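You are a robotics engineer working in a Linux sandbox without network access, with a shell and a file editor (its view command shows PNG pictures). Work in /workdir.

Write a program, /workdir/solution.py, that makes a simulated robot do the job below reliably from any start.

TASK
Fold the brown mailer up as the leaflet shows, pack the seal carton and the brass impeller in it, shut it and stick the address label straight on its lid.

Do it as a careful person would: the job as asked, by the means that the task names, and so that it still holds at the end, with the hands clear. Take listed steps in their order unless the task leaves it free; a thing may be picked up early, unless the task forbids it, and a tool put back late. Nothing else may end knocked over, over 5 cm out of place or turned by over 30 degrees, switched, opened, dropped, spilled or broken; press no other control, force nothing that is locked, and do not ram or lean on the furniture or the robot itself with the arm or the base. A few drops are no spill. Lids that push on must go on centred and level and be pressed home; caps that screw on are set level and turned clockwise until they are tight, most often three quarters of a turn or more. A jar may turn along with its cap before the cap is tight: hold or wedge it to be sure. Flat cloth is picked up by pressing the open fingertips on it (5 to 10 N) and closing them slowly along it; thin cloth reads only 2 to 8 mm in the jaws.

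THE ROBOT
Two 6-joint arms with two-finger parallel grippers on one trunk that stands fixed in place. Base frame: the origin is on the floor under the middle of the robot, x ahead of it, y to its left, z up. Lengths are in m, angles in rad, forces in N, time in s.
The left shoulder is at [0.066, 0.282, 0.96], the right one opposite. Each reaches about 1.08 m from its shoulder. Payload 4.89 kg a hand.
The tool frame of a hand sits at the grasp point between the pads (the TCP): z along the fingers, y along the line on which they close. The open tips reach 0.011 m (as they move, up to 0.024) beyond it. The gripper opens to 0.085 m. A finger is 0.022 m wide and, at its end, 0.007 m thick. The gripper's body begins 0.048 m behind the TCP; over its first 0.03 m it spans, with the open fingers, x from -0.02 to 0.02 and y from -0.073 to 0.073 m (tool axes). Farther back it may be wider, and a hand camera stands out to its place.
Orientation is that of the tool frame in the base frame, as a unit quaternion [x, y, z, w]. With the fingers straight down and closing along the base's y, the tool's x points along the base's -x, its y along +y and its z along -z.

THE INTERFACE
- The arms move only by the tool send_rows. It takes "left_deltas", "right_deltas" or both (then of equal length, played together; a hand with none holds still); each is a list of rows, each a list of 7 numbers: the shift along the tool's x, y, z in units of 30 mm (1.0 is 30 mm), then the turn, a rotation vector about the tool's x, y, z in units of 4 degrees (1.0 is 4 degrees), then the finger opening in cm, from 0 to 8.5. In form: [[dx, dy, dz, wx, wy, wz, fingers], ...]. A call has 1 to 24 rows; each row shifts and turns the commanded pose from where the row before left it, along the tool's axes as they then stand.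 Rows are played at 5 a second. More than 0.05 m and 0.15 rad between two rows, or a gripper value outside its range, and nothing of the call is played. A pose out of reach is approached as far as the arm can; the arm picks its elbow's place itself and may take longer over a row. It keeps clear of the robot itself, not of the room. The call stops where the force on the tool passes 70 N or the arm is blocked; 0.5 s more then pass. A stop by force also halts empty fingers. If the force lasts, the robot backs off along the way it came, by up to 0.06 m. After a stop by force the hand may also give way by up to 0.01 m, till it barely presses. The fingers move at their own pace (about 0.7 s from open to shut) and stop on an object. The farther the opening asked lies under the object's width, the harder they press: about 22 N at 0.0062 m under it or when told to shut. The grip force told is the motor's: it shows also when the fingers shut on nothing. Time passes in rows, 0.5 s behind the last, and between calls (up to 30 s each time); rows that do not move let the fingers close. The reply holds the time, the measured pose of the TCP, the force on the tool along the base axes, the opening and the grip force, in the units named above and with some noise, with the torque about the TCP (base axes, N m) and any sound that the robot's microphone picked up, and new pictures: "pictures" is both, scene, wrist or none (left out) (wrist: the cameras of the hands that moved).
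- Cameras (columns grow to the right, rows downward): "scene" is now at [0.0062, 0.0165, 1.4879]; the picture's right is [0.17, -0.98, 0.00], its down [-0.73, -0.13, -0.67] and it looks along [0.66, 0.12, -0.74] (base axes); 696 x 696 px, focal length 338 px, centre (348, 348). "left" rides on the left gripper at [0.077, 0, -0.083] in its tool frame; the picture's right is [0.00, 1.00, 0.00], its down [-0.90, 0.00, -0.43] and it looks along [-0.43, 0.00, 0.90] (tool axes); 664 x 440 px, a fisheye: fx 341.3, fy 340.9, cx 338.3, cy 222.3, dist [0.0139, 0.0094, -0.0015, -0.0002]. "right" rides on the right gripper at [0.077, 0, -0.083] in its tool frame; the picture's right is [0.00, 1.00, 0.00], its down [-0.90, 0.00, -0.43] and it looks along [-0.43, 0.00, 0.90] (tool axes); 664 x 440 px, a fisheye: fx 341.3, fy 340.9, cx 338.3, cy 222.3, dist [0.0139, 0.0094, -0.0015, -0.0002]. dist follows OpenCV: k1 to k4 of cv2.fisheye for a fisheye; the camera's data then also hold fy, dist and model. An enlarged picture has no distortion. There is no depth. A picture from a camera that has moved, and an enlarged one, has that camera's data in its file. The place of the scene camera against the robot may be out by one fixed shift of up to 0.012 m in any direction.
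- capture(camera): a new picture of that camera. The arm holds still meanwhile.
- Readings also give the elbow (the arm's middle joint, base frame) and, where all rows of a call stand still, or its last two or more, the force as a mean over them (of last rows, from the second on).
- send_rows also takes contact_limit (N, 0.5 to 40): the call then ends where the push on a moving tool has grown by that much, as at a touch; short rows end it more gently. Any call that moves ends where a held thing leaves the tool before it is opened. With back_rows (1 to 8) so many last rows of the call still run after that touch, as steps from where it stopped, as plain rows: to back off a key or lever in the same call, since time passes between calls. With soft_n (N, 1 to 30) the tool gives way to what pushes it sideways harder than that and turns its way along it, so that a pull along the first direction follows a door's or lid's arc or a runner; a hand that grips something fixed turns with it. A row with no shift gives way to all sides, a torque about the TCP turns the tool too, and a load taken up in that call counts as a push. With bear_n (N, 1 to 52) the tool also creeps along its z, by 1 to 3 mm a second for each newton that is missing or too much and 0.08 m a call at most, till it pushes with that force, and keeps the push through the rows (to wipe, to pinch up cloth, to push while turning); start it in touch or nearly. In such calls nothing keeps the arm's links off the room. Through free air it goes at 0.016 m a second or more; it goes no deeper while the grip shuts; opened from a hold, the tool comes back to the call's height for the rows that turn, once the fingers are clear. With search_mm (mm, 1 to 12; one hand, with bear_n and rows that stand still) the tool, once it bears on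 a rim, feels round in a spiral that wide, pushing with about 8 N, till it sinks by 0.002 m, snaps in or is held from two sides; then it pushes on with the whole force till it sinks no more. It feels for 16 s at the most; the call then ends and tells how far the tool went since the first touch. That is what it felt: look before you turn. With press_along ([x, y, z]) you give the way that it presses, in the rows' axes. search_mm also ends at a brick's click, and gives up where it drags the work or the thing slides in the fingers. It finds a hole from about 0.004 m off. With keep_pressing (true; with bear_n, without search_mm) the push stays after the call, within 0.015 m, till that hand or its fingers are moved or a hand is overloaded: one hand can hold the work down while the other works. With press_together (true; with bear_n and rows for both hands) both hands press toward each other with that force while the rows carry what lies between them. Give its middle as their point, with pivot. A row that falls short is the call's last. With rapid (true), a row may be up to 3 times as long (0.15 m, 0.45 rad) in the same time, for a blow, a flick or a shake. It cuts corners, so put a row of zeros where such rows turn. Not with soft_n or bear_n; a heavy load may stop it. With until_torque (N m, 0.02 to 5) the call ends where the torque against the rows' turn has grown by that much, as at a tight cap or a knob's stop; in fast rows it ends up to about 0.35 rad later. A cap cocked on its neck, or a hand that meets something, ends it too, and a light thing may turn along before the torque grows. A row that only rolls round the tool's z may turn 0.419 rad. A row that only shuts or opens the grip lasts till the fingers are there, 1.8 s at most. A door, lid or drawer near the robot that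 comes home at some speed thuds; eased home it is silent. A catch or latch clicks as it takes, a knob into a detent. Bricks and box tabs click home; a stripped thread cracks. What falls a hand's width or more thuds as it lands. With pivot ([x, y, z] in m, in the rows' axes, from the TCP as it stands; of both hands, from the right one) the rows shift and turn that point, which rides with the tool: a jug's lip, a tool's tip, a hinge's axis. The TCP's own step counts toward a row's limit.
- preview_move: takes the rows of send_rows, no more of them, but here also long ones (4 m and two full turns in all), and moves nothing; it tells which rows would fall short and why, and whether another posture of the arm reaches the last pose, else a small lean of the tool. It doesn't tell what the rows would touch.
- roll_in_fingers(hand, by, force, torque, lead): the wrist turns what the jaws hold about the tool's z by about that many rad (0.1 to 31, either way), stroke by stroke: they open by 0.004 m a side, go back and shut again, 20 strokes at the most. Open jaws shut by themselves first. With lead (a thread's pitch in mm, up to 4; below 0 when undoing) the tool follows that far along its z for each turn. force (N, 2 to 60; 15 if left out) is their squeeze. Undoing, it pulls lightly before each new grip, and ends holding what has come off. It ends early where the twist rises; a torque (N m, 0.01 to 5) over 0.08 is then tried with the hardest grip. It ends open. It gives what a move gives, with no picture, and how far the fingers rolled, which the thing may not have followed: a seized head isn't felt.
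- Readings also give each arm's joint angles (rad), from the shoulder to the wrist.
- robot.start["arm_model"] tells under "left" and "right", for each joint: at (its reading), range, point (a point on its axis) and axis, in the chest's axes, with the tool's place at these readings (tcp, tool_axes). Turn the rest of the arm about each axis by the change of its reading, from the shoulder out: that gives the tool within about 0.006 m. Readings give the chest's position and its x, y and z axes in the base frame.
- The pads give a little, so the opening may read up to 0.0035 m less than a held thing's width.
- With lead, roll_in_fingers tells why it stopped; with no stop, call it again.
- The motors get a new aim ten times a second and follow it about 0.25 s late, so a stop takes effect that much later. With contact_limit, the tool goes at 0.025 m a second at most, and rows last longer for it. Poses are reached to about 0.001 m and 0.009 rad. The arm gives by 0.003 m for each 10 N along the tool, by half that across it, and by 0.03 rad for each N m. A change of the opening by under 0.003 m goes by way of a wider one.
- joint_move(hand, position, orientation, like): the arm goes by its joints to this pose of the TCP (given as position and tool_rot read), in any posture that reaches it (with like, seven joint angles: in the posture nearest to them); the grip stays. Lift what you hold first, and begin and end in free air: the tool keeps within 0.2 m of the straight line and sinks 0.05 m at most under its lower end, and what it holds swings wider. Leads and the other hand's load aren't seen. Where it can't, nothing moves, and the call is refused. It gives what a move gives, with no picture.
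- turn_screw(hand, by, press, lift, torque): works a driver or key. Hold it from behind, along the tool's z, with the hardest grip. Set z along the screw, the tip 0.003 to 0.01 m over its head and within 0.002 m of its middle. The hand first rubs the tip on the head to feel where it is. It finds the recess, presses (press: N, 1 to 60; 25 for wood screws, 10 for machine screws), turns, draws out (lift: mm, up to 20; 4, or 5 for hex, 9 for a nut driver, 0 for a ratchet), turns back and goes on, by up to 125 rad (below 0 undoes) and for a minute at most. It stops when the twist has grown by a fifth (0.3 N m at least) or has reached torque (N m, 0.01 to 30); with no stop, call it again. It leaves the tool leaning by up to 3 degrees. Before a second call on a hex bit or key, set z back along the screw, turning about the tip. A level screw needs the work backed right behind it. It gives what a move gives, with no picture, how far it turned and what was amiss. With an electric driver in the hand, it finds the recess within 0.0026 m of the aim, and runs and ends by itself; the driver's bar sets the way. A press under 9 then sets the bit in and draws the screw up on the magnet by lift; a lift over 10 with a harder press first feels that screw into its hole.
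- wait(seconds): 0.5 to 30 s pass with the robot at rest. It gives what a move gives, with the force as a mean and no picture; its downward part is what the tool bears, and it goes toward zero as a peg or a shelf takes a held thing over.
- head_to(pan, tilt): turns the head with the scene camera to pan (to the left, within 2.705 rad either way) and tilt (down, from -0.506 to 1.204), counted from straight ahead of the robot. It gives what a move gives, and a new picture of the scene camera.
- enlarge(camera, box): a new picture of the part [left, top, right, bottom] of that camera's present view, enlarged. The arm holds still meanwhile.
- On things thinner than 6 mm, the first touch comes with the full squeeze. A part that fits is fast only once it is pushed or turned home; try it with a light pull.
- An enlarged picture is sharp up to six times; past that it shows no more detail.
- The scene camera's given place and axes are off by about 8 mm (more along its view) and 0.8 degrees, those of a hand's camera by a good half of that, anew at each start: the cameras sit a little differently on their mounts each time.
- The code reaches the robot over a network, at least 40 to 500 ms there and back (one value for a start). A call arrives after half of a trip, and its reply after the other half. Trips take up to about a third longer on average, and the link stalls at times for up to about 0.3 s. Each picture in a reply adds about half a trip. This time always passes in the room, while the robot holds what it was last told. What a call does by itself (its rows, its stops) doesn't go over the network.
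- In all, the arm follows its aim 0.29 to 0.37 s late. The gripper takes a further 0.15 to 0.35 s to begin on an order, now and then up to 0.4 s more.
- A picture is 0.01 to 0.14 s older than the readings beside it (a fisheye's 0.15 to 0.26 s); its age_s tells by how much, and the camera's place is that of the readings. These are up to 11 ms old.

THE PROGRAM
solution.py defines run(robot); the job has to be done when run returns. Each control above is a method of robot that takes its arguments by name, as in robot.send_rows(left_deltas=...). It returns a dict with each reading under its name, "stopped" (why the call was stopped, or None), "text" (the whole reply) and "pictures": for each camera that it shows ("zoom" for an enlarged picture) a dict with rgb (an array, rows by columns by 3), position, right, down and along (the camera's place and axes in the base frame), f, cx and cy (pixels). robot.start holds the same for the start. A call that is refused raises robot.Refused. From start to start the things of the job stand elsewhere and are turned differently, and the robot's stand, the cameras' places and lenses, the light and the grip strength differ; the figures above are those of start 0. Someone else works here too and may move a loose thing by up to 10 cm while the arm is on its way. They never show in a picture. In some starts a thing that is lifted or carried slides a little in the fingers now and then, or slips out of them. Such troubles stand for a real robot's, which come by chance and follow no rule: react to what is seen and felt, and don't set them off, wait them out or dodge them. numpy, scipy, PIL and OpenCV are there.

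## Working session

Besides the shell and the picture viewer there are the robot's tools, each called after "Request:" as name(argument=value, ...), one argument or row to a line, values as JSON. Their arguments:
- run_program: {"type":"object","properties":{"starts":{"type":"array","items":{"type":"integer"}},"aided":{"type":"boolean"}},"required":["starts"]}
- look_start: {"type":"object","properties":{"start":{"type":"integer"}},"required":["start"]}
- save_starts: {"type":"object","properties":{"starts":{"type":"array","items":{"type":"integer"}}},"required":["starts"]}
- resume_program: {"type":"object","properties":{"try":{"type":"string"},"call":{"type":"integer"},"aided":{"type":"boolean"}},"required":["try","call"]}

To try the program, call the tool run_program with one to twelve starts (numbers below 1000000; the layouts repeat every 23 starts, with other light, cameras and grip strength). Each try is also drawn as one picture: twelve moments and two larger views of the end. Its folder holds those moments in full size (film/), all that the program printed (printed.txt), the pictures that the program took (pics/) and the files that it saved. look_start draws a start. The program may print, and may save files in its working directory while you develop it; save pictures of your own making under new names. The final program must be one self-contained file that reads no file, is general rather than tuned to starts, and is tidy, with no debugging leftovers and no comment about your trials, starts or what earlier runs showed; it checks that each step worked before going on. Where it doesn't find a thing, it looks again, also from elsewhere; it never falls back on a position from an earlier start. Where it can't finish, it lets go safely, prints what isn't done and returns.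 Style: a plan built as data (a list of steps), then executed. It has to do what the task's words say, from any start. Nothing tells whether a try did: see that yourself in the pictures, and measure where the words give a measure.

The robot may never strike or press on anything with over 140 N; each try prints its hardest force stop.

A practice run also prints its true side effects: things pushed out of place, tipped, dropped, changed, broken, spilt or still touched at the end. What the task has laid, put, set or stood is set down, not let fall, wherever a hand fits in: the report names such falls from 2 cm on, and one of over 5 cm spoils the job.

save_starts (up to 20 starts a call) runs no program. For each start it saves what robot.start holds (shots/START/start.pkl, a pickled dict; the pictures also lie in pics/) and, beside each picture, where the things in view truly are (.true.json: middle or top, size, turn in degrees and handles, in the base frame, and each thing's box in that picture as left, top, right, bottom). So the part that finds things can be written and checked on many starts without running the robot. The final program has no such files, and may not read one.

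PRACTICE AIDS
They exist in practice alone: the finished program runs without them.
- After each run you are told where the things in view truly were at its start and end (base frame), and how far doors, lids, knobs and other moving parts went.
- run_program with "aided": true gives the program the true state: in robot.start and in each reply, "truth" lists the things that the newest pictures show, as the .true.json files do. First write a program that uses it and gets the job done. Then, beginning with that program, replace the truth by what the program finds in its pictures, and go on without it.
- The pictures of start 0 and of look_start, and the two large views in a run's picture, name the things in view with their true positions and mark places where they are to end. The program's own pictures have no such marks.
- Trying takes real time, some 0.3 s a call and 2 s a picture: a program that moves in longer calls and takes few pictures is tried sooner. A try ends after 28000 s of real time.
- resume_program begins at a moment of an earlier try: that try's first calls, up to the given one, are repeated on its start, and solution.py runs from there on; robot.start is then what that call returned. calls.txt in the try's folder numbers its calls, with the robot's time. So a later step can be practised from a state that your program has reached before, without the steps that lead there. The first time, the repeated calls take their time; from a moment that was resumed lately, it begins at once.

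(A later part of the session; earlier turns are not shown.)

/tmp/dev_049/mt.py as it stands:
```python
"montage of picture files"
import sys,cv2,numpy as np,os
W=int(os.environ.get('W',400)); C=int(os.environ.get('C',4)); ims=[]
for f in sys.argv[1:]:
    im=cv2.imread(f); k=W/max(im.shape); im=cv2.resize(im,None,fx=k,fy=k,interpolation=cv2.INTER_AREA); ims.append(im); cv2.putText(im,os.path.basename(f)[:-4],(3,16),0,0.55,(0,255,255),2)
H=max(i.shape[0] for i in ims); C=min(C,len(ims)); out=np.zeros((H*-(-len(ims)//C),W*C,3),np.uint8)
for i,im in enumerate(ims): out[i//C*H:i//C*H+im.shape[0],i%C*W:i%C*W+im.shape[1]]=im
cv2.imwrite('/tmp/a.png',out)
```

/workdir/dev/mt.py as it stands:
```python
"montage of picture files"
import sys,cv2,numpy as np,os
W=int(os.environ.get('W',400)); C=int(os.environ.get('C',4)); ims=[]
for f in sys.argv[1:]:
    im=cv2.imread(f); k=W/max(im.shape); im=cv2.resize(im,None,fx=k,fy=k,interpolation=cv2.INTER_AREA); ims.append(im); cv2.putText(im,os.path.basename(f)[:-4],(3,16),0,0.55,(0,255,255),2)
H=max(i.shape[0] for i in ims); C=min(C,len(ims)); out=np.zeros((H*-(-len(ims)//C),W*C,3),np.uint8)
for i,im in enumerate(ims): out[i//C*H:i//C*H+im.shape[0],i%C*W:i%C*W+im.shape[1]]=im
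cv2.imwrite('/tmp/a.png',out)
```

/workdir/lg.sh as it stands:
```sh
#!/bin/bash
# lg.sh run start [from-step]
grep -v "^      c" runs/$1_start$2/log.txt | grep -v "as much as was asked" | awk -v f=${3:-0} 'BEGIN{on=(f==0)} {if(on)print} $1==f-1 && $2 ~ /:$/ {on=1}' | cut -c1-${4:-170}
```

Request:
run_program(
  starts=[1,3,11,13,15,2,4,5],
  aided=true,
)

```text
start 1: the program ran to its end; ended at 515 s after 235 calls; force stops 0; side effects: none; picture: runs/050_start1/film.png
truly, at the start (base frame, m): brown mailer middle [0.743, 0.005, 0.741], turned -83.0 degrees; seal carton middle [0.834, -0.328, 0.749], turned -110.0 degrees; brown mailer inside top [0.747, 0.006, 0.743], turned -83.0 degrees; brass impeller middle [0.967, -0.136, 0.749], turned 139.0 degrees; address label middle [0.688, 0.352, 0.815], turned -89.0 degrees; label feeder middle [0.723, 0.353, 0.777], turned -89.0 degrees; brown mailer left inner wall middle [0.72, 0.198, 0.741], turned to 0.0 degrees (shut 90.0, open 0.0); brown mailer left wall top middle [0.724, 0.164, 0.741], turned to 0.0 degrees (shut 90.0, open 0.0); brown mailer left outer wall middle [0.728, 0.129, 0.741], turned to -0.0 degrees (shut 90.0, open 0.0); brown mailer left front ear middle [0.644, 0.109, 0.741], turned to -0.0 degrees (shut 90.0, open 0.0); brown mailer left back ear middle [0.816, 0.13, 0.741], turned to 0.0 degrees (shut 90.0, open 0.0); brown mailer left lid wing middle [0.904, 0.131, 0.741], turned to 0.0 degrees (shut 90.0, open 0.0); brown mailer front wall middle [0.656, -0.006, 0.741], turned to 0.0 degrees (shut 90.0, open 0.0); brown mailer back wall middle [0.831, 0.016, 0.741], turned to -0.0 degrees (shut 90.0, open 0.0); brown mailer right inner wall middle [0.767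, -0.188, 0.741], turned to 0.0 degrees (shut 90.0, open 0.0); brown mailer right front ear middle [0.671, -0.12, 0.741], turned to -0.0 degrees (shut 90.0, open 0.0)
truly, at the end (base frame, m): brown mailer middle [0.682, -0.031, 0.741], turned -91.0 degrees; address label middle [0.688, 0.352, 0.815], turned -89.0 degrees; brown mailer left wall top middle [0.684, 0.059, 0.804], turned to 91.8 degrees (shut 90.0, open 0.0); brown mailer right wall top middle [0.681, -0.122, 0.805], turned to 82.9 degrees (shut 90.0, open 0.0); label feeder middle [0.723, 0.353, 0.777], turned -89.0 degrees; brown mailer left outer wall middle [0.684, 0.062, 0.773], turned to 89.6 degrees (shut 90.0, open 0.0); brown mailer right outer wall middle [0.681, -0.125, 0.773], turned to 89.6 degrees (shut 90.0, open 0.0); brown mailer left lid wing middle [0.684, 0.049, 0.779], turned to 93.5 degrees (shut 90.0, open 0.0); brown mailer left inner wall middle [0.684, 0.055, 0.773], turned to 87.5 degrees (shut 90.0, open 0.0); brown mailer right lid wing middle [0.682, -0.112, 0.779], turned to 93.1 degrees (shut 90.0, open 0.0); brown mailer right inner wall middle [0.681, -0.118, 0.774], turned to 96.3 degrees (shut 90.0, open 0.0); brown mailer lid middle [0.683, -0.031, 0.802], turned to 91.2 degrees (shut 90.0, open 0.0); scrap tray middle [0.73, -0.52, 0.755], turned -90.0 degrees; brown mailer back wall middle [0.738, -0.032, 0.773], turned to 91.2 degrees (shut 90.0, open 0.0); brown mailer front wall middle [0.625, -0.031, 0.773], turned to 89.0 degrees (shut 90.0, open 0.0); brown mailer tuck flap middle [0.628, -0.031, 0.772], turned to 88.4 degrees (shut 90.0, open 0.0)
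truly, parts that move: brown mailer left inner wall turns from 90 (shut) to 0 (open) degrees: 0 at the start, 0 to 100.8 on the way, 87.5 at the end; brown mailer left wall top turns from 90 (shut) to 0 (open) degrees: 0 at the start, 0 to 92.1 on the way, 91.8 at the end; brown mailer left outer wall turns from 90 (shut) to 0 (open) degrees: -0 at the start, -0 to 90.4 on the way, 89.6 at the end; brown mailer left front ear turns from 90 (shut) to 0 (open) degrees: -0 at the start, -1.3 to 161.8 on the way, 89.5 at the end; brown mailer left back ear turns from 90 (shut) to 0 (open) degrees: 0 at the start, -20.7 to 152.2 on the way, 89.5 at the end; brown mailer left lid wing turns from 90 (shut) to 0 (open) degrees: 0 at the start, -0.6 to 172 on the way, 93.5 at the end; brown mailer front wall turns from 90 (shut) to 0 (open) degrees: 0 at the start, -1.2 to 135 on the way, 89 at the end; brown mailer back wall turns from 90 (shut) to 0 (open) degrees: -0 at the start, -0.9 to 143.8 on the way, 91.2 at the end
Could not shut the lid: its check failed. Not done: shut the lid; peel the label off the feeder; lay the label on the lid; press the label on; take the hands away.
repeats 22:shut_lid 22:shut_lid 22:shut_lid

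start 3: the program ran to its end; ended at 652 s after 282 calls; force stops 0; side effects: none; picture: runs/050_start3/film.png
truly, at the start (base frame, m): brown mailer middle [0.81, 0.042, 0.741], turned 32.0 degrees; seal carton middle [0.847, -0.25, 0.749], turned 97.0 degrees; brown mailer inside top [0.808, 0.045, 0.743], turned 32.0 degrees; brass impeller middle [0.933, -0.304, 0.749], turned -60.0 degrees; address label middle [0.806, 0.379, 0.815], turned -129.0 degrees; brown mailer left lid wing middle [0.628, 0.133, 0.741], turned to 0.0 degrees (shut 90.0, open 0.0); brown mailer tuck flap middle [0.672, 0.259, 0.741], turned to -0.0 degrees (shut 90.0, open 0.0); brown mailer left inner wall middle [0.646, -0.062, 0.741], turned to 0.0 degrees (shut 90.0, open 0.0); brown mailer lid middle [0.717, 0.189, 0.741], turned to -0.0 degrees (shut 90.0, open 0.0); brown mailer left front ear middle [0.76, -0.093, 0.741], turned to -0.0 degrees (shut 90.0, open 0.0); brown mailer left wall top middle [0.675, -0.044, 0.741], turned to 0.0 degrees (shut 90.0, open 0.0); brown mailer left back ear middle [0.667, 0.053, 0.741], turned to 0.0 degrees (shut 90.0, open 0.0); scrap tray middle [0.73, -0.52, 0.755], turned -90.0 degrees; brown mailer left outer wall middle [0.705, -0.025, 0.741], turned to -0.0 degrees (shut 90.0, open 0.0); brown mailer back wall middle [0.763, 0.116, 0.741], turned to -0.0 degrees (shut 90.0, open 0.0); brown mailer right lid wing middle [0.805, 0.246, 0.741], turned to 0.0 degrees (shut 90.0, open 0.0)
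truly, at the end (base frame, m): brown mailer middle [0.697, -0.021, 0.741], turned -89.0 degrees; address label middle [0.806, 0.379, 0.815], turned -129.0 degrees; brown mailer left wall top middle [0.696, 0.07, 0.804], turned to 90.9 degrees (shut 90.0, open 0.0); brown mailer right wall top middle [0.698, -0.111, 0.805], turned to 87.6 degrees (shut 90.0, open 0.0); brown mailer left outer wall middle [0.696, 0.073, 0.773], turned to 89.6 degrees (shut 90.0, open 0.0); brown mailer right outer wall middle [0.699, -0.114, 0.773], turned to 89.6 degrees (shut 90.0, open 0.0); brown mailer left lid wing middle [0.697, 0.06, 0.779], turned to 93.6 degrees (shut 90.0, open 0.0); brown mailer left inner wall middle [0.696, 0.066, 0.773], turned to 88.4 degrees (shut 90.0, open 0.0); brown mailer right lid wing middle [0.699, -0.102, 0.779], turned to 92.4 degrees (shut 90.0, open 0.0); brown mailer right inner wall middle [0.698, -0.107, 0.774], turned to 91.8 degrees (shut 90.0, open 0.0); label feeder middle [0.834, 0.357, 0.777], turned -129.0 degrees; brown mailer lid middle [0.698, -0.021, 0.802], turned to 91.2 degrees (shut 90.0, open 0.0); brown mailer back wall middle [0.753, -0.02, 0.773], turned to 91.2 degrees (shut 90.0, open 0.0); brown mailer front wall middle [0.64, -0.021, 0.773], turned to 89.0 degrees (shut 90.0, open 0.0); brown mailer tuck flap middle [0.643, -0.021, 0.772], turned to 88.4 degrees (shut 90.0, open 0.0); scrap tray middle [0.73, -0.52, 0.755], turned -90.0 degrees
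truly, parts that move: brown mailer left lid wing turns from 90 (shut) to 0 (open) degrees: 0 at the start, -2.1 to 172 on the way, 93.6 at the end; brown mailer tuck flap turns from 90 (shut) to 0 (open) degrees: -0 at the start, -0 to 115.5 on the way, 88.4 at the end; brown mailer left inner wall turns from 90 (shut) to 0 (open) degrees: 0 at the start, 0 to 109.1 on the way, 88.4 at the end; brown mailer lid turns from 90 (shut) to 0 (open) degrees: -0 at the start, -2.7 to 91.2 on the way, 91.2 at the end; brown mailer left front ear turns from 90 (shut) to 0 (open) degrees: -0 at the start, -2.6 to 156 on the way, 89.5 at the end; brown mailer left wall top turns from 90 (shut) to 0 (open) degrees: 0 at the start, 0 to 92.9 on the way, 90.9 at the end; brown mailer left back ear turns from 90 (shut) to 0 (open) degrees: 0 at the start, -13.5 to 149.8 on the way, 89.5 at the end; brown mailer left outer wall turns from 90 (shut) to 0 (open) degrees: -0 at the start, -0 to 90.4 on the way, 89.6 at the end
Could not shut the lid: its check failed. Not done: shut the lid; peel the label off the feeder; lay the label on the lid; press the label on; take the hands away.
repeats 1:make_room 3:slide_blank 3:slide_blank 22:shut_lid 22:shut_lid 22:shut_lid

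start 11: the program ran to its end; ended at 501 s after 244 calls; force stops 0; side effects: none; picture: runs/050_start11/film.png
truly, at the start (base frame, m): brown mailer middle [0.725, 0.133, 0.741], turned -55.0 degrees; seal carton middle [0.802, -0.185, 0.749], turned 27.0 degrees; brown mailer inside top [0.728, 0.135, 0.743], turned -55.0 degrees; brass impeller middle [0.66, -0.09, 0.749], turned 131.0 degrees; address label middle [0.823, 0.49, 0.815], turned -95.0 degrees; brown mailer left inner wall middle [0.613, 0.291, 0.741], turned to 0.0 degrees (shut 90.0, open 0.0); brown mailer left back ear middle [0.73, 0.276, 0.741], turned to 0.0 degrees (shut 90.0, open 0.0); brown mailer left wall top middle [0.633, 0.263, 0.741], turned to 0.0 degrees (shut 90.0, open 0.0); label feeder middle [0.858, 0.487, 0.777], turned -95.0 degrees; brown mailer left lid wing middle [0.807, 0.319, 0.741], turned to 0.0 degrees (shut 90.0, open 0.0); brown mailer left outer wall middle [0.653, 0.235, 0.741], turned to -0.0 degrees (shut 90.0, open 0.0); brown mailer right front ear middle [0.72, -0.011, 0.741], turned to -0.0 degrees (shut 90.0, open 0.0); brown mailer front wall middle [0.653, 0.082, 0.741], turned to 0.0 degrees (shut 90.0, open 0.0); brown mailer left front ear middle [0.588, 0.177, 0.741], turned to -0.0 degrees (shut 90.0, open 0.0); brown mailer back wall middle [0.797, 0.183, 0.741], turned to -0.0 degrees (shut 90.0, open 0.0); brown mailer lid middle [0.868, 0.233, 0.741], turned to -0.0 degrees (shut 90.0, open 0.0)
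truly, at the end (base frame, m): brown mailer middle [0.685, 0.099, 0.741], turned -91.0 degrees; address label middle [0.823, 0.49, 0.815], turned -95.0 degrees; brown mailer right wall top middle [0.684, 0.009, 0.805], turned to 86.9 degrees (shut 90.0, open 0.0); brown mailer left wall top middle [0.686, 0.19, 0.804], turned to 91.1 degrees (shut 90.0, open 0.0); brown mailer right outer wall middle [0.684, 0.006, 0.773], turned to 89.6 degrees (shut 90.0, open 0.0); brown mailer left outer wall middle [0.686, 0.193, 0.773], turned to 89.6 degrees (shut 90.0, open 0.0); brown mailer right lid wing middle [0.685, 0.019, 0.779], turned to 93.8 degrees (shut 90.0, open 0.0); brown mailer right inner wall middle [0.684, 0.013, 0.774], turned to 92.4 degrees (shut 90.0, open 0.0); brown mailer right front ear middle [0.652, 0.01, 0.772], turned to 89.5 degrees (shut 90.0, open 0.0); brown mailer left lid wing middle [0.686, 0.18, 0.779], turned to 94.3 degrees (shut 90.0, open 0.0); brown mailer left inner wall middle [0.686, 0.186, 0.773], turned to 88.2 degrees (shut 90.0, open 0.0); label feeder middle [0.858, 0.487, 0.777], turned -95.0 degrees; brown mailer lid middle [0.685, 0.099, 0.802], turned to 91.2 degrees (shut 90.0, open 0.0); brown mailer back wall middle [0.741, 0.099, 0.773], turned to 91.2 degrees (shut 90.0, open 0.0); brown mailer front wall middle [0.628, 0.1, 0.773], turned to 89.0 degrees (shut 90.0, open 0.0); brown mailer tuck flap middle [0.631, 0.1, 0.772], turned to 88.4 degrees (shut 90.0, open 0.0)
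truly, parts that move: brown mailer left inner wall turns from 90 (shut) to 0 (open) degrees: 0 at the start, 0 to 108.7 on the way, 88.2 at the end; brown mailer left back ear turns from 90 (shut) to 0 (open) degrees: 0 at the start, -19.1 to 148.8 on the way, 89.5 at the end; brown mailer left wall top turns from 90 (shut) to 0 (open) degrees: 0 at the start, 0 to 92.6 on the way, 91.1 at the end; brown mailer left lid wing turns from 90 (shut) to 0 (open) degrees: 0 at the start, -1.1 to 171.3 on the way, 94.3 at the end; brown mailer left outer wall turns from 90 (shut) to 0 (open) degrees: -0 at the start, -0 to 90.4 on the way, 89.6 at the end; brown mailer right front ear turns from 90 (shut) to 0 (open) degrees: -0 at the start, -0 to 157.7 on the way, 89.5 at the end; brown mailer front wall turns from 90 (shut) to 0 (open) degrees: 0 at the start, -1.3 to 134.1 on the way, 89 at the end; brown mailer left front ear turns from 90 (shut) to 0 (open) degrees: -0 at the start, -0.1 to 160.1 on the way, 89.5 at the end
Could not shut the lid: its check failed. Not done: shut the lid; peel the label off the feeder; lay the label on the lid; press the label on; take the hands away.
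repeats 3:slide_blank 22:shut_lid 22:shut_lid 22:shut_lid

start 13: the program ran to its end; ended at 646 s after 250 calls; force stops 0; side effects: none; picture: runs/050_start13/film.png
truly, at the start (base frame, m): brown mailer middle [0.827, 0.164, 0.741], turned 139.0 degrees; seal carton middle [0.842, -0.196, 0.749], turned 149.0 degrees; brown mailer inside top [0.825, 0.161, 0.743], turned 139.0 degrees; brass impeller middle [0.948, -0.096, 0.749], turned 114.0 degrees; address label middle [0.898, 0.437, 0.815], turned -68.0 degrees; brown mailer right inner wall middle [0.68, 0.291, 0.741], turned to 0.0 degrees (shut 90.0, open 0.0); brown mailer right wall top middle [0.706, 0.269, 0.741], turned to 0.0 degrees (shut 90.0, open 0.0); brown mailer right front ear middle [0.796, 0.305, 0.741], turned to -0.0 degrees (shut 90.0, open 0.0); brown mailer right outer wall middle [0.732, 0.246, 0.741], turned to -0.0 degrees (shut 90.0, open 0.0); label feeder middle [0.931, 0.45, 0.777], turned -68.0 degrees; brown mailer right back ear middle [0.683, 0.174, 0.741], turned to 0.0 degrees (shut 90.0, open 0.0); brown mailer front wall middle [0.884, 0.231, 0.741], turned to 0.0 degrees (shut 90.0, open 0.0)
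truly, at the end (base frame, m): brown mailer middle [0.739, 0.066, 0.741], turned -87.0 degrees; address label middle [0.898, 0.437, 0.815], turned -68.0 degrees; brown mailer right wall top middle [0.743, -0.024, 0.805], turned to 85.4 degrees (shut 90.0, open 0.0); brown mailer left wall top middle [0.735, 0.157, 0.804], turned to 91.8 degrees (shut 90.0, open 0.0); brown mailer right outer wall middle [0.743, -0.027, 0.773], turned to 89.6 degrees (shut 90.0, open 0.0); brown mailer left outer wall middle [0.735, 0.16, 0.773], turned to 89.6 degrees (shut 90.0, open 0.0); brown mailer right lid wing middle [0.744, -0.014, 0.779], turned to 93.9 degrees (shut 90.0, open 0.0); brown mailer right inner wall middle [0.743, -0.02, 0.774], turned to 93.9 degrees (shut 90.0, open 0.0); brown mailer left lid wing middle [0.736, 0.146, 0.779], turned to 94.6 degrees (shut 90.0, open 0.0); brown mailer left inner wall middle [0.735, 0.153, 0.773], turned to 87.6 degrees (shut 90.0, open 0.0); brown mailer lid middle [0.739, 0.066, 0.802], turned to 91.2 degrees (shut 90.0, open 0.0); label feeder middle [0.931, 0.45, 0.777], turned -68.0 degrees; scrap tray middle [0.78, -0.42, 0.755], turned -90.0 degrees; brown mailer back wall middle [0.795, 0.069, 0.773], turned to 91.2 degrees (shut 90.0, open 0.0); brown mailer front wall middle [0.682, 0.064, 0.773], turned to 89.0 degrees (shut 90.0, open 0.0); brown mailer tuck flap middle [0.685, 0.064, 0.772], turned to 88.4 degrees (shut 90.0, open 0.0)
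truly, parts that move: brown mailer right inner wall turns from 90 (shut) to 0 (open) degrees: 0 at the start, 0 to 113.7 on the way, 93.9 at the end; brown mailer right wall top turns from 90 (shut) to 0 (open) degrees: 0 at the start, 0 to 85.9 on the way, 85.4 at the end; brown mailer right front ear turns from 90 (shut) to 0 (open) degrees: -0 at the start, -0.1 to 159.3 on the way, 89.5 at the end; brown mailer right outer wall turns from 90 (shut) to 0 (open) degrees: -0 at the start, -0 to 90.4 on the way, 89.6 at the end; brown mailer right back ear turns from 90 (shut) to 0 (open) degrees: 0 at the start, -17.9 to 149.1 on the way, 89.5 at the end; brown mailer front wall turns from 90 (shut) to 0 (open) degrees: 0 at the start, -1.3 to 133.9 on the way, 89 at the end; brown mailer left lid wing turns from 90 (shut) to 0 (open) degrees: 0 at the start, -2 to 171.4 on the way, 94.6 at the end; brown mailer tuck flap turns from 90 (shut) to 0 (open) degrees: -0 at the start, -0 to 119.2 on the way, 88.4 at the end
Could not shut the lid: its check failed. Not done: shut the lid; peel the label off the feeder; lay the label on the lid; press the label on; take the hands away.
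repeats 3:slide_blank 3:slide_blank 22:shut_lid 22:shut_lid 22:shut_lid

start 15: the program ran to its end; ended at 603 s after 244 calls; force stops 0; side effects: none; picture: runs/050_start15/film.png
truly, at the start (base frame, m): brown mailer middle [0.867, -0.032, 0.741], turned 124.0 degrees; seal carton middle [0.655, -0.312, 0.749], turned 140.0 degrees; brown mailer inside top [0.864, -0.034, 0.743], turned 124.0 degrees; brass impeller middle [0.822, -0.3, 0.749], turned -78.0 degrees; address label middle [0.881, 0.377, 0.815], turned -108.0 degrees; scrap tray middle [0.73, -0.52, 0.755], turned -90.0 degrees; brown mailer right inner wall middle [0.759, 0.129, 0.741], turned to 0.0 degrees (shut 90.0, open 0.0); brown mailer tuck flap middle [0.653, -0.175, 0.741], turned to -0.0 degrees (shut 90.0, open 0.0); brown mailer right wall top middle [0.778, 0.101, 0.741], turned to 0.0 degrees (shut 90.0, open 0.0); brown mailer right back ear middle [0.731, 0.015, 0.741], turned to 0.0 degrees (shut 90.0, open 0.0); brown mailer left lid wing middle [0.78, -0.217, 0.741], turned to 0.0 degrees (shut 90.0, open 0.0); brown mailer right outer wall middle [0.797, 0.072, 0.741], turned to -0.0 degrees (shut 90.0, open 0.0); brown mailer right lid wing middle [0.663, -0.042, 0.741], turned to 0.0 degrees (shut 90.0, open 0.0); brown mailer lid middle [0.722, -0.129, 0.741], turned to -0.0 degrees (shut 90.0, open 0.0); brown mailer right front ear middle [0.875, 0.112, 0.741], turned to -0.0 degrees (shut 90.0, open 0.0); brown mailer left back ear middle [0.859, -0.176, 0.741], turned to 0.0 degrees (shut 90.0, open 0.0)
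truly, at the end (base frame, m): brown mailer middle [0.697, 0.034, 0.741], turned -89.0 degrees; address label middle [0.881, 0.377, 0.815], turned -108.0 degrees; brown mailer left wall top middle [0.696, 0.125, 0.804], turned to 92.0 degrees (shut 90.0, open 0.0); brown mailer right wall top middle [0.699, -0.056, 0.805], turned to 87.5 degrees (shut 90.0, open 0.0); brown mailer left outer wall middle [0.696, 0.128, 0.773], turned to 89.6 degrees (shut 90.0, open 0.0); brown mailer right outer wall middle [0.699, -0.059, 0.773], turned to 89.6 degrees (shut 90.0, open 0.0); brown mailer left lid wing middle [0.697, 0.115, 0.779], turned to 93.5 degrees (shut 90.0, open 0.0); brown mailer left inner wall middle [0.696, 0.121, 0.773], turned to 87.3 degrees (shut 90.0, open 0.0); brown mailer right inner wall middle [0.699, -0.052, 0.774], turned to 91.8 degrees (shut 90.0, open 0.0); brown mailer right lid wing middle [0.699, -0.045, 0.779], turned to 95.4 degrees (shut 90.0, open 0.0); label feeder middle [0.915, 0.367, 0.777], turned -108.0 degrees; brown mailer lid middle [0.697, 0.034, 0.802], turned to 91.2 degrees (shut 90.0, open 0.0); brown mailer back wall middle [0.753, 0.035, 0.773], turned to 91.2 degrees (shut 90.0, open 0.0); brown mailer front wall middle [0.64, 0.033, 0.773], turned to 89.0 degrees (shut 90.0, open 0.0); brown mailer tuck flap middle [0.643, 0.033, 0.772], turned to 88.4 degrees (shut 90.0, open 0.0); scrap tray middle [0.73, -0.52, 0.755], turned -90.0 degrees
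truly, parts that move: brown mailer right inner wall turns from 90 (shut) to 0 (open) degrees: 0 at the start, 0 to 122.4 on the way, 91.8 at the end; brown mailer tuck flap turns from 90 (shut) to 0 (open) degrees: -0 at the start, -0 to 118.9 on the way, 88.4 at the end; brown mailer right wall top turns from 90 (shut) to 0 (open) degrees: 0 at the start, 0 to 89 on the way, 87.5 at the end; brown mailer right back ear turns from 90 (shut) to 0 (open) degrees: 0 at the start, -14.1 to 148.8 on the way, 89.5 at the end; brown mailer left lid wing turns from 90 (shut) to 0 (open) degrees: 0 at the start, -2.2 to 169.6 on the way, 93.5 at the end; brown mailer right outer wall turns from 90 (shut) to 0 (open) degrees: -0 at the start, -0 to 90.4 on the way, 89.6 at the end; brown mailer right lid wing turns from 90 (shut) to 0 (open) degrees: 0 at the start, 0 to 171 on the way, 95.4 at the end; brown mailer lid turns from 90 (shut) to 0 (open) degrees: -0 at the start, -2.1 to 91.2 on the way, 91.2 at the end
Could not shut the lid: its check failed. Not done: shut the lid; peel the label off the feeder; lay the label on the lid; press the label on; take the hands away.
repeats 3:slide_blank 3:slide_blank 22:shut_lid 22:shut_lid 22:shut_lid

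start 2: the program ran to its end; ended at 502 s after 249 calls; force stops 0; side effects: none; picture: runs/050_start2/film.png
truly, at the start (base frame, m): brown mailer middle [0.758, 0.015, 0.741], turned -73.0 degrees; seal carton middle [0.905, -0.262, 0.749], turned -24.0 degrees; brown mailer inside top [0.762, 0.016, 0.743], turned -73.0 degrees; brass impeller middle [0.919, -0.128, 0.749], turned 53.0 degrees; address label middle [0.889, 0.284, 0.815], turned -63.0 degrees; brown mailer left front ear middle [0.642, 0.1, 0.741], turned to -0.0 degrees (shut 90.0, open 0.0); brown mailer left inner wall middle [0.703, 0.201, 0.741], turned to 0.0 degrees (shut 90.0, open 0.0); brown mailer left wall top middle [0.712, 0.168, 0.741], turned to 0.0 degrees (shut 90.0, open 0.0); brown mailer left outer wall middle [0.722, 0.134, 0.741], turned to -0.0 degrees (shut 90.0, open 0.0); brown mailer right front ear middle [0.708, -0.12, 0.741], turned to -0.0 degrees (shut 90.0, open 0.0); brown mailer right inner wall middle [0.814, -0.171, 0.741], turned to 0.0 degrees (shut 90.0, open 0.0); brown mailer right wall top middle [0.804, -0.139, 0.741], turned to 0.0 degrees (shut 90.0, open 0.0); brown mailer front wall middle [0.674, -0.011, 0.741], turned to 0.0 degrees (shut 90.0, open 0.0); brown mailer right outer wall middle [0.794, -0.105, 0.741], turned to -0.0 degrees (shut 90.0, open 0.0); scrap tray middle [0.73, -0.52, 0.755], turned -90.0 degrees; brown mailer left back ear middle [0.808, 0.15, 0.741], turned to 0.0 degrees (shut 90.0, open 0.0)
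truly, at the end (base frame, m): brown mailer middle [0.693, -0.019, 0.741], turned -92.0 degrees; address label middle [0.889, 0.284, 0.815], turned -63.0 degrees; brown mailer left wall top middle [0.697, 0.071, 0.804], turned to 90.5 degrees (shut 90.0, open 0.0); brown mailer right wall top middle [0.689, -0.109, 0.805], turned to 84.3 degrees (shut 90.0, open 0.0); brown mailer left outer wall middle [0.697, 0.075, 0.773], turned to 89.6 degrees (shut 90.0, open 0.0); brown mailer right outer wall middle [0.689, -0.112, 0.773], turned to 89.6 degrees (shut 90.0, open 0.0); brown mailer left lid wing middle [0.697, 0.062, 0.779], turned to 92.2 degrees (shut 90.0, open 0.0); brown mailer right lid wing middle [0.691, -0.1, 0.779], turned to 92.2 degrees (shut 90.0, open 0.0); brown mailer right inner wall middle [0.69, -0.105, 0.774], turned to 95.0 degrees (shut 90.0, open 0.0); brown mailer left inner wall middle [0.696, 0.067, 0.773], turned to 88.9 degrees (shut 90.0, open 0.0); label feeder middle [0.921, 0.3, 0.777], turned -63.0 degrees; brown mailer lid middle [0.693, -0.019, 0.802], turned to 91.2 degrees (shut 90.0, open 0.0); brown mailer back wall middle [0.749, -0.021, 0.773], turned to 91.2 degrees (shut 90.0, open 0.0); brown mailer front wall middle [0.636, -0.017, 0.773], turned to 89.0 degrees (shut 90.0, open 0.0); brown mailer tuck flap middle [0.639, -0.017, 0.772], turned to 88.4 degrees (shut 90.0, open 0.0); scrap tray middle [0.73, -0.52, 0.755], turned -90.0 degrees
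truly, parts that move: brown mailer left front ear turns from 90 (shut) to 0 (open) degrees: -0 at the start, -0 to 157.9 on the way, 89.5 at the end; brown mailer left inner wall turns from 90 (shut) to 0 (open) degrees: 0 at the start, 0 to 100.4 on the way, 88.9 at the end; brown mailer left wall top turns from 90 (shut) to 0 (open) degrees: 0 at the start, 0 to 91.4 on the way, 90.5 at the end; brown mailer left outer wall turns from 90 (shut) to 0 (open) degrees: -0 at the start, -0 to 90.4 on the way, 89.6 at the end; brown mailer right front ear turns from 90 (shut) to 0 (open) degrees: -0 at the start, -0 to 157.6 on the way, 89.5 at the end; brown mailer right inner wall turns from 90 (shut) to 0 (open) degrees: 0 at the start, 0 to 110.7 on the way, 95 at the end; brown mailer right wall top turns from 90 (shut) to 0 (open) degrees: 0 at the start, 0 to 86.6 on the way, 84.3 at the end; brown mailer front wall turns from 90 (shut) to 0 (open) degrees: 0 at the start, -1.1 to 133 on the way, 89 at the end
Could not shut the lid: its check failed. Not done: shut the lid; peel the label off the feeder; lay the label on the lid; press the label on; take the hands away.
repeats 22:shut_lid 22:shut_lid 22:shut_lid

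start 4: the program ran to its end; ended at 532 s after 250 calls; force stops 0; side effects: none; picture: runs/050_start4/film.png
truly, at the start (base frame, m): brown mailer middle [0.745, 0.057, 0.741], turned -92.0 degrees; seal carton middle [0.825, -0.208, 0.749], turned -134.0 degrees; brown mailer inside top [0.749, 0.057, 0.743], turned -92.0 degrees; brass impeller middle [0.919, -0.165, 0.749], turned 149.0 degrees; address label middle [0.765, 0.419, 0.815], turned -110.0 degrees; label feeder middle [0.798, 0.407, 0.777], turned -110.0 degrees; brown mailer right inner wall middle [0.737, -0.137, 0.741], turned to 0.0 degrees (shut 90.0, open 0.0); brown mailer left inner wall middle [0.752, 0.251, 0.741], turned to 0.0 degrees (shut 90.0, open 0.0); brown mailer left wall top middle [0.751, 0.216, 0.741], turned to 0.0 degrees (shut 90.0, open 0.0); brown mailer left front ear middle [0.663, 0.175, 0.741], turned to -0.0 degrees (shut 90.0, open 0.0); brown mailer right wall top middle [0.739, -0.103, 0.741], turned to 0.0 degrees (shut 90.0, open 0.0); scrap tray middle [0.73, -0.47, 0.755], turned -90.0 degrees; brown mailer right front ear middle [0.654, -0.055, 0.741], turned to -0.0 degrees (shut 90.0, open 0.0); brown mailer left outer wall middle [0.75, 0.182, 0.741], turned to -0.0 degrees (shut 90.0, open 0.0); brown mailer right outer wall middle [0.74, -0.068, 0.741], turned to -0.0 degrees (shut 90.0, open 0.0); brown mailer left back ear middle [0.836, 0.168, 0.741], turned to 0.0 degrees (shut 90.0, open 0.0)
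truly, at the end (base frame, m): brown mailer middle [0.687, 0.026, 0.741], turned -90.0 degrees; address label middle [0.765, 0.419, 0.815], turned -110.0 degrees; brown mailer right wall top middle [0.687, -0.064, 0.805], turned to 86.3 degrees (shut 90.0, open 0.0); brown mailer left wall top middle [0.688, 0.117, 0.804], turned to 91.4 degrees (shut 90.0, open 0.0); label feeder middle [0.798, 0.407, 0.777], turned -110.0 degrees; brown mailer right outer wall middle [0.687, -0.067, 0.773], turned to 89.6 degrees (shut 90.0, open 0.0); brown mailer left outer wall middle [0.688, 0.12, 0.773], turned to 89.6 degrees (shut 90.0, open 0.0); brown mailer right lid wing middle [0.688, -0.054, 0.779], turned to 93.4 degrees (shut 90.0, open 0.0); brown mailer right inner wall middle [0.687, -0.06, 0.774], turned to 93.1 degrees (shut 90.0, open 0.0); brown mailer left lid wing middle [0.688, 0.107, 0.779], turned to 93.1 degrees (shut 90.0, open 0.0); brown mailer left inner wall middle [0.688, 0.113, 0.773], turned to 87.9 degrees (shut 90.0, open 0.0); brown mailer lid middle [0.687, 0.026, 0.802], turned to 91.2 degrees (shut 90.0, open 0.0); brown mailer back wall middle [0.743, 0.026, 0.773], turned to 91.2 degrees (shut 90.0, open 0.0); scrap tray middle [0.73, -0.47, 0.755], turned -90.0 degrees; brown mailer front wall middle [0.63, 0.027, 0.773], turned to 89.0 degrees (shut 90.0, open 0.0); brown mailer tuck flap middle [0.633, 0.027, 0.772], turned to 88.4 degrees (shut 90.0, open 0.0)
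truly, parts that move: brown mailer right inner wall turns from 90 (shut) to 0 (open) degrees: 0 at the start, 0 to 122.9 on the way, 93.1 at the end; brown mailer left inner wall turns from 90 (shut) to 0 (open) degrees: 0 at the start, 0 to 99.8 on the way, 87.9 at the end; brown mailer left wall top turns from 90 (shut) to 0 (open) degrees: 0 at the start, 0 to 92.2 on the way, 91.4 at the end; brown mailer left front ear turns from 90 (shut) to 0 (open) degrees: -0 at the start, -0.1 to 157.2 on the way, 89.5 at the end; brown mailer right wall top turns from 90 (shut) to 0 (open) degrees: 0 at the start, 0 to 87.3 on the way, 86.3 at the end; brown mailer right front ear turns from 90 (shut) to 0 (open) degrees: -0 at the start, -0 to 159.2 on the way, 89.5 at the end; brown mailer left outer wall turns from 90 (shut) to 0 (open) degrees: -0 at the start, -0 to 90.4 on the way, 89.6 at the end; brown mailer right outer wall turns from 90 (shut) to 0 (open) degrees: -0 at the start, -0 to 90.4 on the way, 89.6 at the end
Could not shut the lid: its check failed. Not done: shut the lid; peel the label off the feeder; lay the label on the lid; press the label on; take the hands away.
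repeats 22:shut_lid 22:shut_lid 22:shut_lid

start 5: the program ran to its end; ended at 532 s after 252 calls; force stops 0; side effects: none; picture: runs/050_start5/film.png
truly, at the start (base frame, m): brown mailer middle [0.69, 0.036, 0.741], turned -89.0 degrees; seal carton middle [0.965, -0.21, 0.749], turned -89.0 degrees; brown mailer inside top [0.694, 0.036, 0.743], turned -89.0 degrees; brass impeller middle [0.783, -0.242, 0.749], turned 85.0 degrees; address label middle [0.892, 0.265, 0.815], turned -57.0 degrees; brown mailer right inner wall middle [0.695, -0.158, 0.741], turned to 0.0 degrees (shut 90.0, open 0.0); brown mailer left inner wall middle [0.685, 0.23, 0.741], turned to 0.0 degrees (shut 90.0, open 0.0); brown mailer right wall top middle [0.694, -0.124, 0.741], turned to 0.0 degrees (shut 90.0, open 0.0); brown mailer left wall top middle [0.686, 0.195, 0.741], turned to 0.0 degrees (shut 90.0, open 0.0); brown mailer right outer wall middle [0.693, -0.089, 0.741], turned to -0.0 degrees (shut 90.0, open 0.0); brown mailer right front ear middle [0.606, -0.081, 0.741], turned to -0.0 degrees (shut 90.0, open 0.0); brown mailer left outer wall middle [0.687, 0.161, 0.741], turned to -0.0 degrees (shut 90.0, open 0.0); brown mailer left front ear middle [0.6, 0.148, 0.741], turned to -0.0 degrees (shut 90.0, open 0.0); brown mailer right back ear middle [0.779, -0.077, 0.741], turned to 0.0 degrees (shut 90.0, open 0.0); brown mailer left back ear middle [0.774, 0.153, 0.741], turned to 0.0 degrees (shut 90.0, open 0.0); label feeder middle [0.922, 0.284, 0.777], turned -57.0 degrees
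truly, at the end (base frame, m): brown mailer middle [0.694, -0.024, 0.741], turned -92.0 degrees; address label middle [0.892, 0.265, 0.815], turned -57.0 degrees; brown mailer left wall top middle [0.696, 0.066, 0.804], turned to 91.4 degrees (shut 90.0, open 0.0); brown mailer right wall top middle [0.691, -0.114, 0.805], turned to 87.1 degrees (shut 90.0, open 0.0); brown mailer left outer wall middle [0.696, 0.07, 0.773], turned to 89.6 degrees (shut 90.0, open 0.0); brown mailer right outer wall middle [0.691, -0.117, 0.773], turned to 89.6 degrees (shut 90.0, open 0.0); brown mailer left lid wing middle [0.697, 0.057, 0.779], turned to 92.3 degrees (shut 90.0, open 0.0); brown mailer right lid wing middle [0.692, -0.104, 0.779], turned to 93.6 degrees (shut 90.0, open 0.0); brown mailer right inner wall middle [0.691, -0.11, 0.774], turned to 92.2 degrees (shut 90.0, open 0.0); brown mailer left inner wall middle [0.696, 0.063, 0.773], turned to 87.9 degrees (shut 90.0, open 0.0); label feeder middle [0.922, 0.284, 0.777], turned -57.0 degrees; brown mailer lid middle [0.694, -0.024, 0.802], turned to 91.2 degrees (shut 90.0, open 0.0); brown mailer back wall middle [0.749, -0.025, 0.773], turned to 91.2 degrees (shut 90.0, open 0.0); brown mailer front wall middle [0.637, -0.022, 0.773], turned to 89.0 degrees (shut 90.0, open 0.0); brown mailer tuck flap middle [0.64, -0.022, 0.772], turned to 88.4 degrees (shut 90.0, open 0.0); scrap tray middle [0.73, -0.52, 0.755], turned -90.0 degrees
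truly, parts that move: brown mailer right inner wall turns from 90 (shut) to 0 (open) degrees: 0 at the start, 0 to 122.6 on the way, 92.2 at the end; brown mailer left inner wall turns from 90 (shut) to 0 (open) degrees: 0 at the start, 0 to 109.8 on the way, 87.9 at the end; brown mailer right wall top turns from 90 (shut) to 0 (open) degrees: 0 at the start, 0 to 89 on the way, 87.1 at the end; brown mailer left wall top turns from 90 (shut) to 0 (open) degrees: 0 at the start, 0 to 92.4 on the way, 91.4 at the end; brown mailer right outer wall turns from 90 (shut) to 0 (open) degrees: -0 at the start, -0 to 90.4 on the way, 89.6 at the end; brown mailer right front ear turns from 90 (shut) to 0 (open) degrees: -0 at the start, -0 to 158.6 on the way, 89.5 at the end; brown mailer left outer wall turns from 90 (shut) to 0 (open) degrees: -0 at the start, -0 to 90.4 on the way, 89.6 at the end; brown mailer left front ear turns from 90 (shut) to 0 (open) degrees: -0 at the start, -0 to 161.7 on the way, 89.5 at the end
Could not shut the lid: its check failed. Not done: shut the lid; peel the label off the feeder; lay the label on the lid; press the label on; take the hands away.
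repeats 22:shut_lid 22:shut_lid 22:shut_lid
```

```bash
cd /workdir; for s in 1 3 4; do ./lg.sh 050 $s 22; done; ls runs/050_start1/pics | tail -14
```

```text
    fit c197 q0.94 true-est(-1.0 -0.6 z1.0 yaw -0.6 tilt 0) Ba 92/85 Li 91/91 Tu 90/88
    fit c199 q0.71 true-est(-2.7 -0.8 z1.0 yaw -0.4 tilt 0) Li 17/91
    fit c199 q0.96 true-est(0.9 -0.6 z1.0 yaw 0.1 tilt 0) Li 83/91
22 shut_lid: False c199 t443 Ba=85 LW=94 RW=93 RT=83 RI=96
    fit c212 q0.95 true-est(-1.1 -0.9 z1.0 yaw -0.4 tilt 0) Ba 92/91 Li 91/91 Tu 90/88
    fit c214 q0.97 true-est(-3.1 0.2 z1.0 yaw -0.7 tilt 0) Li 83/91
    fit c214 q0.96 true-est(0.6 -0.8 z1.0 yaw 0.2 tilt 0) Li 83/91
22 shut_lid: False c214 t472 LW=94 RW=93 RT=83 RI=96
    fit c227 q0.95 true-est(-1.1 -1.2 z1.0 yaw -0.2 tilt 0) Ba 92/91 Li 91/91 Tu 90/88
    fit c229 q0.72 true-est(-3.1 -1.4 z1.0 yaw -0.2 tilt 0) Li 17/91
    fit c229 q0.96 true-est(0.6 -0.9 z1.0 yaw 0.3 tilt 0) Li 83/91
22 shut_lid: False c229 t500 LW=94 RW=93 RT=83 RI=96
    fit c244 q0.95 true-est(0.8 -2.8 z1.0 yaw 0.0 tilt 0) Ba 92/84 Li 90/91 Tu 90/88
    fit c246 q0.78 true-est(-1.8 -1.3 z1.0 yaw -0.1 tilt 0) Li 38/91
    fit c246 q0.98 true-est(1.2 -0.3 z1.0 yaw 0.6 tilt 0) Li 83/91
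22 shut_lid: False c246 t574 Ba=84 LW=94
    fit c259 q0.95 true-est(0.7 -2.9 z1.0 yaw 0.1 tilt 0) Ba 92/91 Li 100/91 Tu 90/88
    fit c261 q0.79 true-est(-1.6 -0.7 z1.0 yaw 0.3 tilt 0) Li 38/91
    fit c261 q0.98 true-est(0.8 -0.2 z1.0 yaw 0.6 tilt 0) Li 83/91
22 shut_lid: False c261 t605 LW=94
    fit c274 q0.95 true-est(0.6 -3.1 z1.0 yaw 0.3 tilt 0) Ba 92/91 Li 90/91 Tu 90/88
    fit c276 q0.79 true-est(-1.7 -1.4 z1.0 yaw 0.3 tilt 0) Li 38/91
    fit c276 q0.97 true-est(1.1 -0.7 z1.0 yaw 1.0 tilt 0) Li 83/91
22 shut_lid: False c276 t636 LW=94
    fit c212 q0.94 true-est(0.8 -1.8 z1.0 yaw 0.0 tilt 0) Ba 92/84 Li 91/91 Tu 90/88
    fit c214 q0.75 true-est(-0.4 -1.2 z1.0 yaw -0.2 tilt 0) Li 23/91
    fit c214 q0.96 true-est(1.6 -1.0 z1.0 yaw 0.4 tilt 0) Li 83/91
22 shut_lid: False c214 t459 Ba=84 LW=93 RW=93 RT=86 RI=93
    fit c227 q0.95 true-est(0.8 -1.9 z1.0 yaw 0.1 tilt 0) Ba 92/91 Li 95/91 Tu 90/88
    fit c229 q0.76 true-est(-0.7 -1.2 z1.0 yaw -0.0 tilt 0) Li 23/91
    fit c229 q0.97 true-est(2.0 -1.1 z1.0 yaw 0.5 tilt 0) Li 83/91
22 shut_lid: False c229 t489 LW=93 RW=93 RT=86 RI=93
    fit c242 q0.94 true-est(0.8 -2.1 z1.0 yaw 0.3 tilt 0) Ba 92/91 Li 90/91 Tu 90/88
    fit c244 q0.77 true-est(-1.1 -1.2 z1.0 yaw 0.1 tilt 0) Li 22/91
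    fit c244 q0.97 true-est(1.7 -1.4 z1.0 yaw 0.7 tilt 0) Li 83/91
22 shut_lid: False c244 t518 LW=93 RW=93 RT=86 RI=93
235_right.json
235_right.png
249_zoom.json
249_zoom.png
250_left.json
250_left.png
251_right.json
251_right.png
265_zoom.json
265_zoom.png
266_left.json
266_left.png
267_right.json
267_right.png
```

```bash
cd /workdir && W=500 C=3 python3 dev/mt.py runs/050_start1/pics/265_zoom.png runs/050_start1/pics/266_left.png runs/050_start1/pics/267_right.png $(ls runs/050_start3/pics/*.png | tail -3); cat dev/th1.py dev/off.py
```

```text
exec(open('/workdir/dev/off.py').read())
ims=[]
for s,n in ((0,'041_zoom'),(9,'042_zoom'),(12,'043_zoom')):
    d=f'/workdir/runs/048_start{s}'
    S=eval(open(d+'/states.txt').read().split('\n')[1])[3]
    P,M,C=loadpics(d,{k:vec(*v) for k,v in S['mounts'].items()},{k:vec(*v) for k,v in S['colours'].items()})
    p=P[n]; hand=vec(*S['target']['left'])
    st={'hand':hand,'beside':33,'beyond':32,'askew':0,'swing':0}
    q,st=fit(HELD_LABEL,st,[p],{'beside': 6, 'beyond': 6, 'askew': 8, 'swing': 4}, reaches=(36, 20, 12, 7, 4, 4))
    print(q,st)
    m=p.outline(held_label(st,None))>0
    rgb=np.asarray(p.data['rgb'],float)/C['scene']
    print(np.median(np.log(rgb[m]/rgb[m][:,1:2]),axis=0).round(2).tolist(),np.median(rgb[m][:,1]),[ (k,round(float(getattr(p,k)[m].mean()),2)) for k in ('table','card','white','dark','pale')])
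    a=overlay(HELD_LABEL,st,p); b=np.dstack([p.pale*255,p.table*255,p.card*255]).astype(np.uint8)
    ims.append(np.vstack([a,b]))
cv2.imwrite('/tmp/a.png',cv2.resize(np.hstack(ims),None,fx=.75,fy=.75,interpolation=cv2.INTER_AREA))
import pickle,sys,time,glob,json,os
sys.path.insert(0,'/workdir/dev')
from lay import things
exec(open('/workdir/dev/core.py').read()+open('/workdir/dev/see.py').read())
np.set_printoptions(precision=1,suppress=True,linewidth=200)
def loadpics(d,M=None,C=None):
    M=M or {c:np.zeros(6) for c in ('scene','left','right')}; C={} if C is None else C; out={}
    for f in sorted(glob.glob(d+'/pics/*.png')):
        n=os.path.basename(f)[:-4]; j=json.load(open(f[:-4]+'.json')); j['rgb']=cv2.imread(f)[:,:,::-1]
        c=n.split('_')[1]; out[n]=Picture(j,'scene' if c=='zoom' else c,M,C)
    return out,M,C
def overlay(look,st,p,edges=True):
    im=np.ascontiguousarray(p.data['rgb'][:,:,::-1])
    for f in look.shape(st,p.place()[0]):
        rim=np.linspace(f,np.roll(f,-1,0),4,endpoint=False,axis=1).reshape(-1,3)
        cv2.polylines(im,[np.round(p.project(rim)*8).astype(np.int32)],True,(0,255,255),1,cv2.LINE_AA,3)
    if edges and look.inside:
        mix,n,seen,_=seen_edges(look,st,p,4); P=p.project(mix@np.vstack(look.shape(st,p.place()[0]))); r=seen-(P*n).sum(1)
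        for q,k in zip(P+n*r[:,None],r): cv2.circle(im,tuple(np.round(q).astype(int)),2,(255,0,0) if abs(k)<1.5 else (0,0,255),-1)
    return im
def fine_truth(T):
    "pose of a flat blank from all its panels' centres"
    C={'':(0,0),' front wall':(0,-87.95),' back wall':(0,87.95),' lid':(0,174.2),' tuck flap':(0,256.5)}
    for n,s in (('right',1),('left',-1)):
        for k,(x,y) in {'front ear':(115.8,-88),'back ear':(115.8,88),'lid wing':(108,172),'outer wall':(124.75,0),'wall top':(159.75,0),'inner wall':(194.7,0)}.items(): C[f' {n} {k}']=(s*x,y)
    A=np.array([C[k] for k in C if 'brown mailer'+k in T]); B=np.array([T['brown mailer'+k]['centre'][:2] for k in C if 'brown mailer'+k in T])*1000
    a,b=A-A.mean(0),B-B.mean(0); th=np.degrees(np.arctan2((a[:,0]*b[:,1]-a[:,1]*b[:,0]).sum(),(a*b).sum())); R=turn_z(th)[:2,:2]
    return vec(*(B.mean(0)-R@A.mean(0)),th+90),np.abs(b-a@R.T).max()
```

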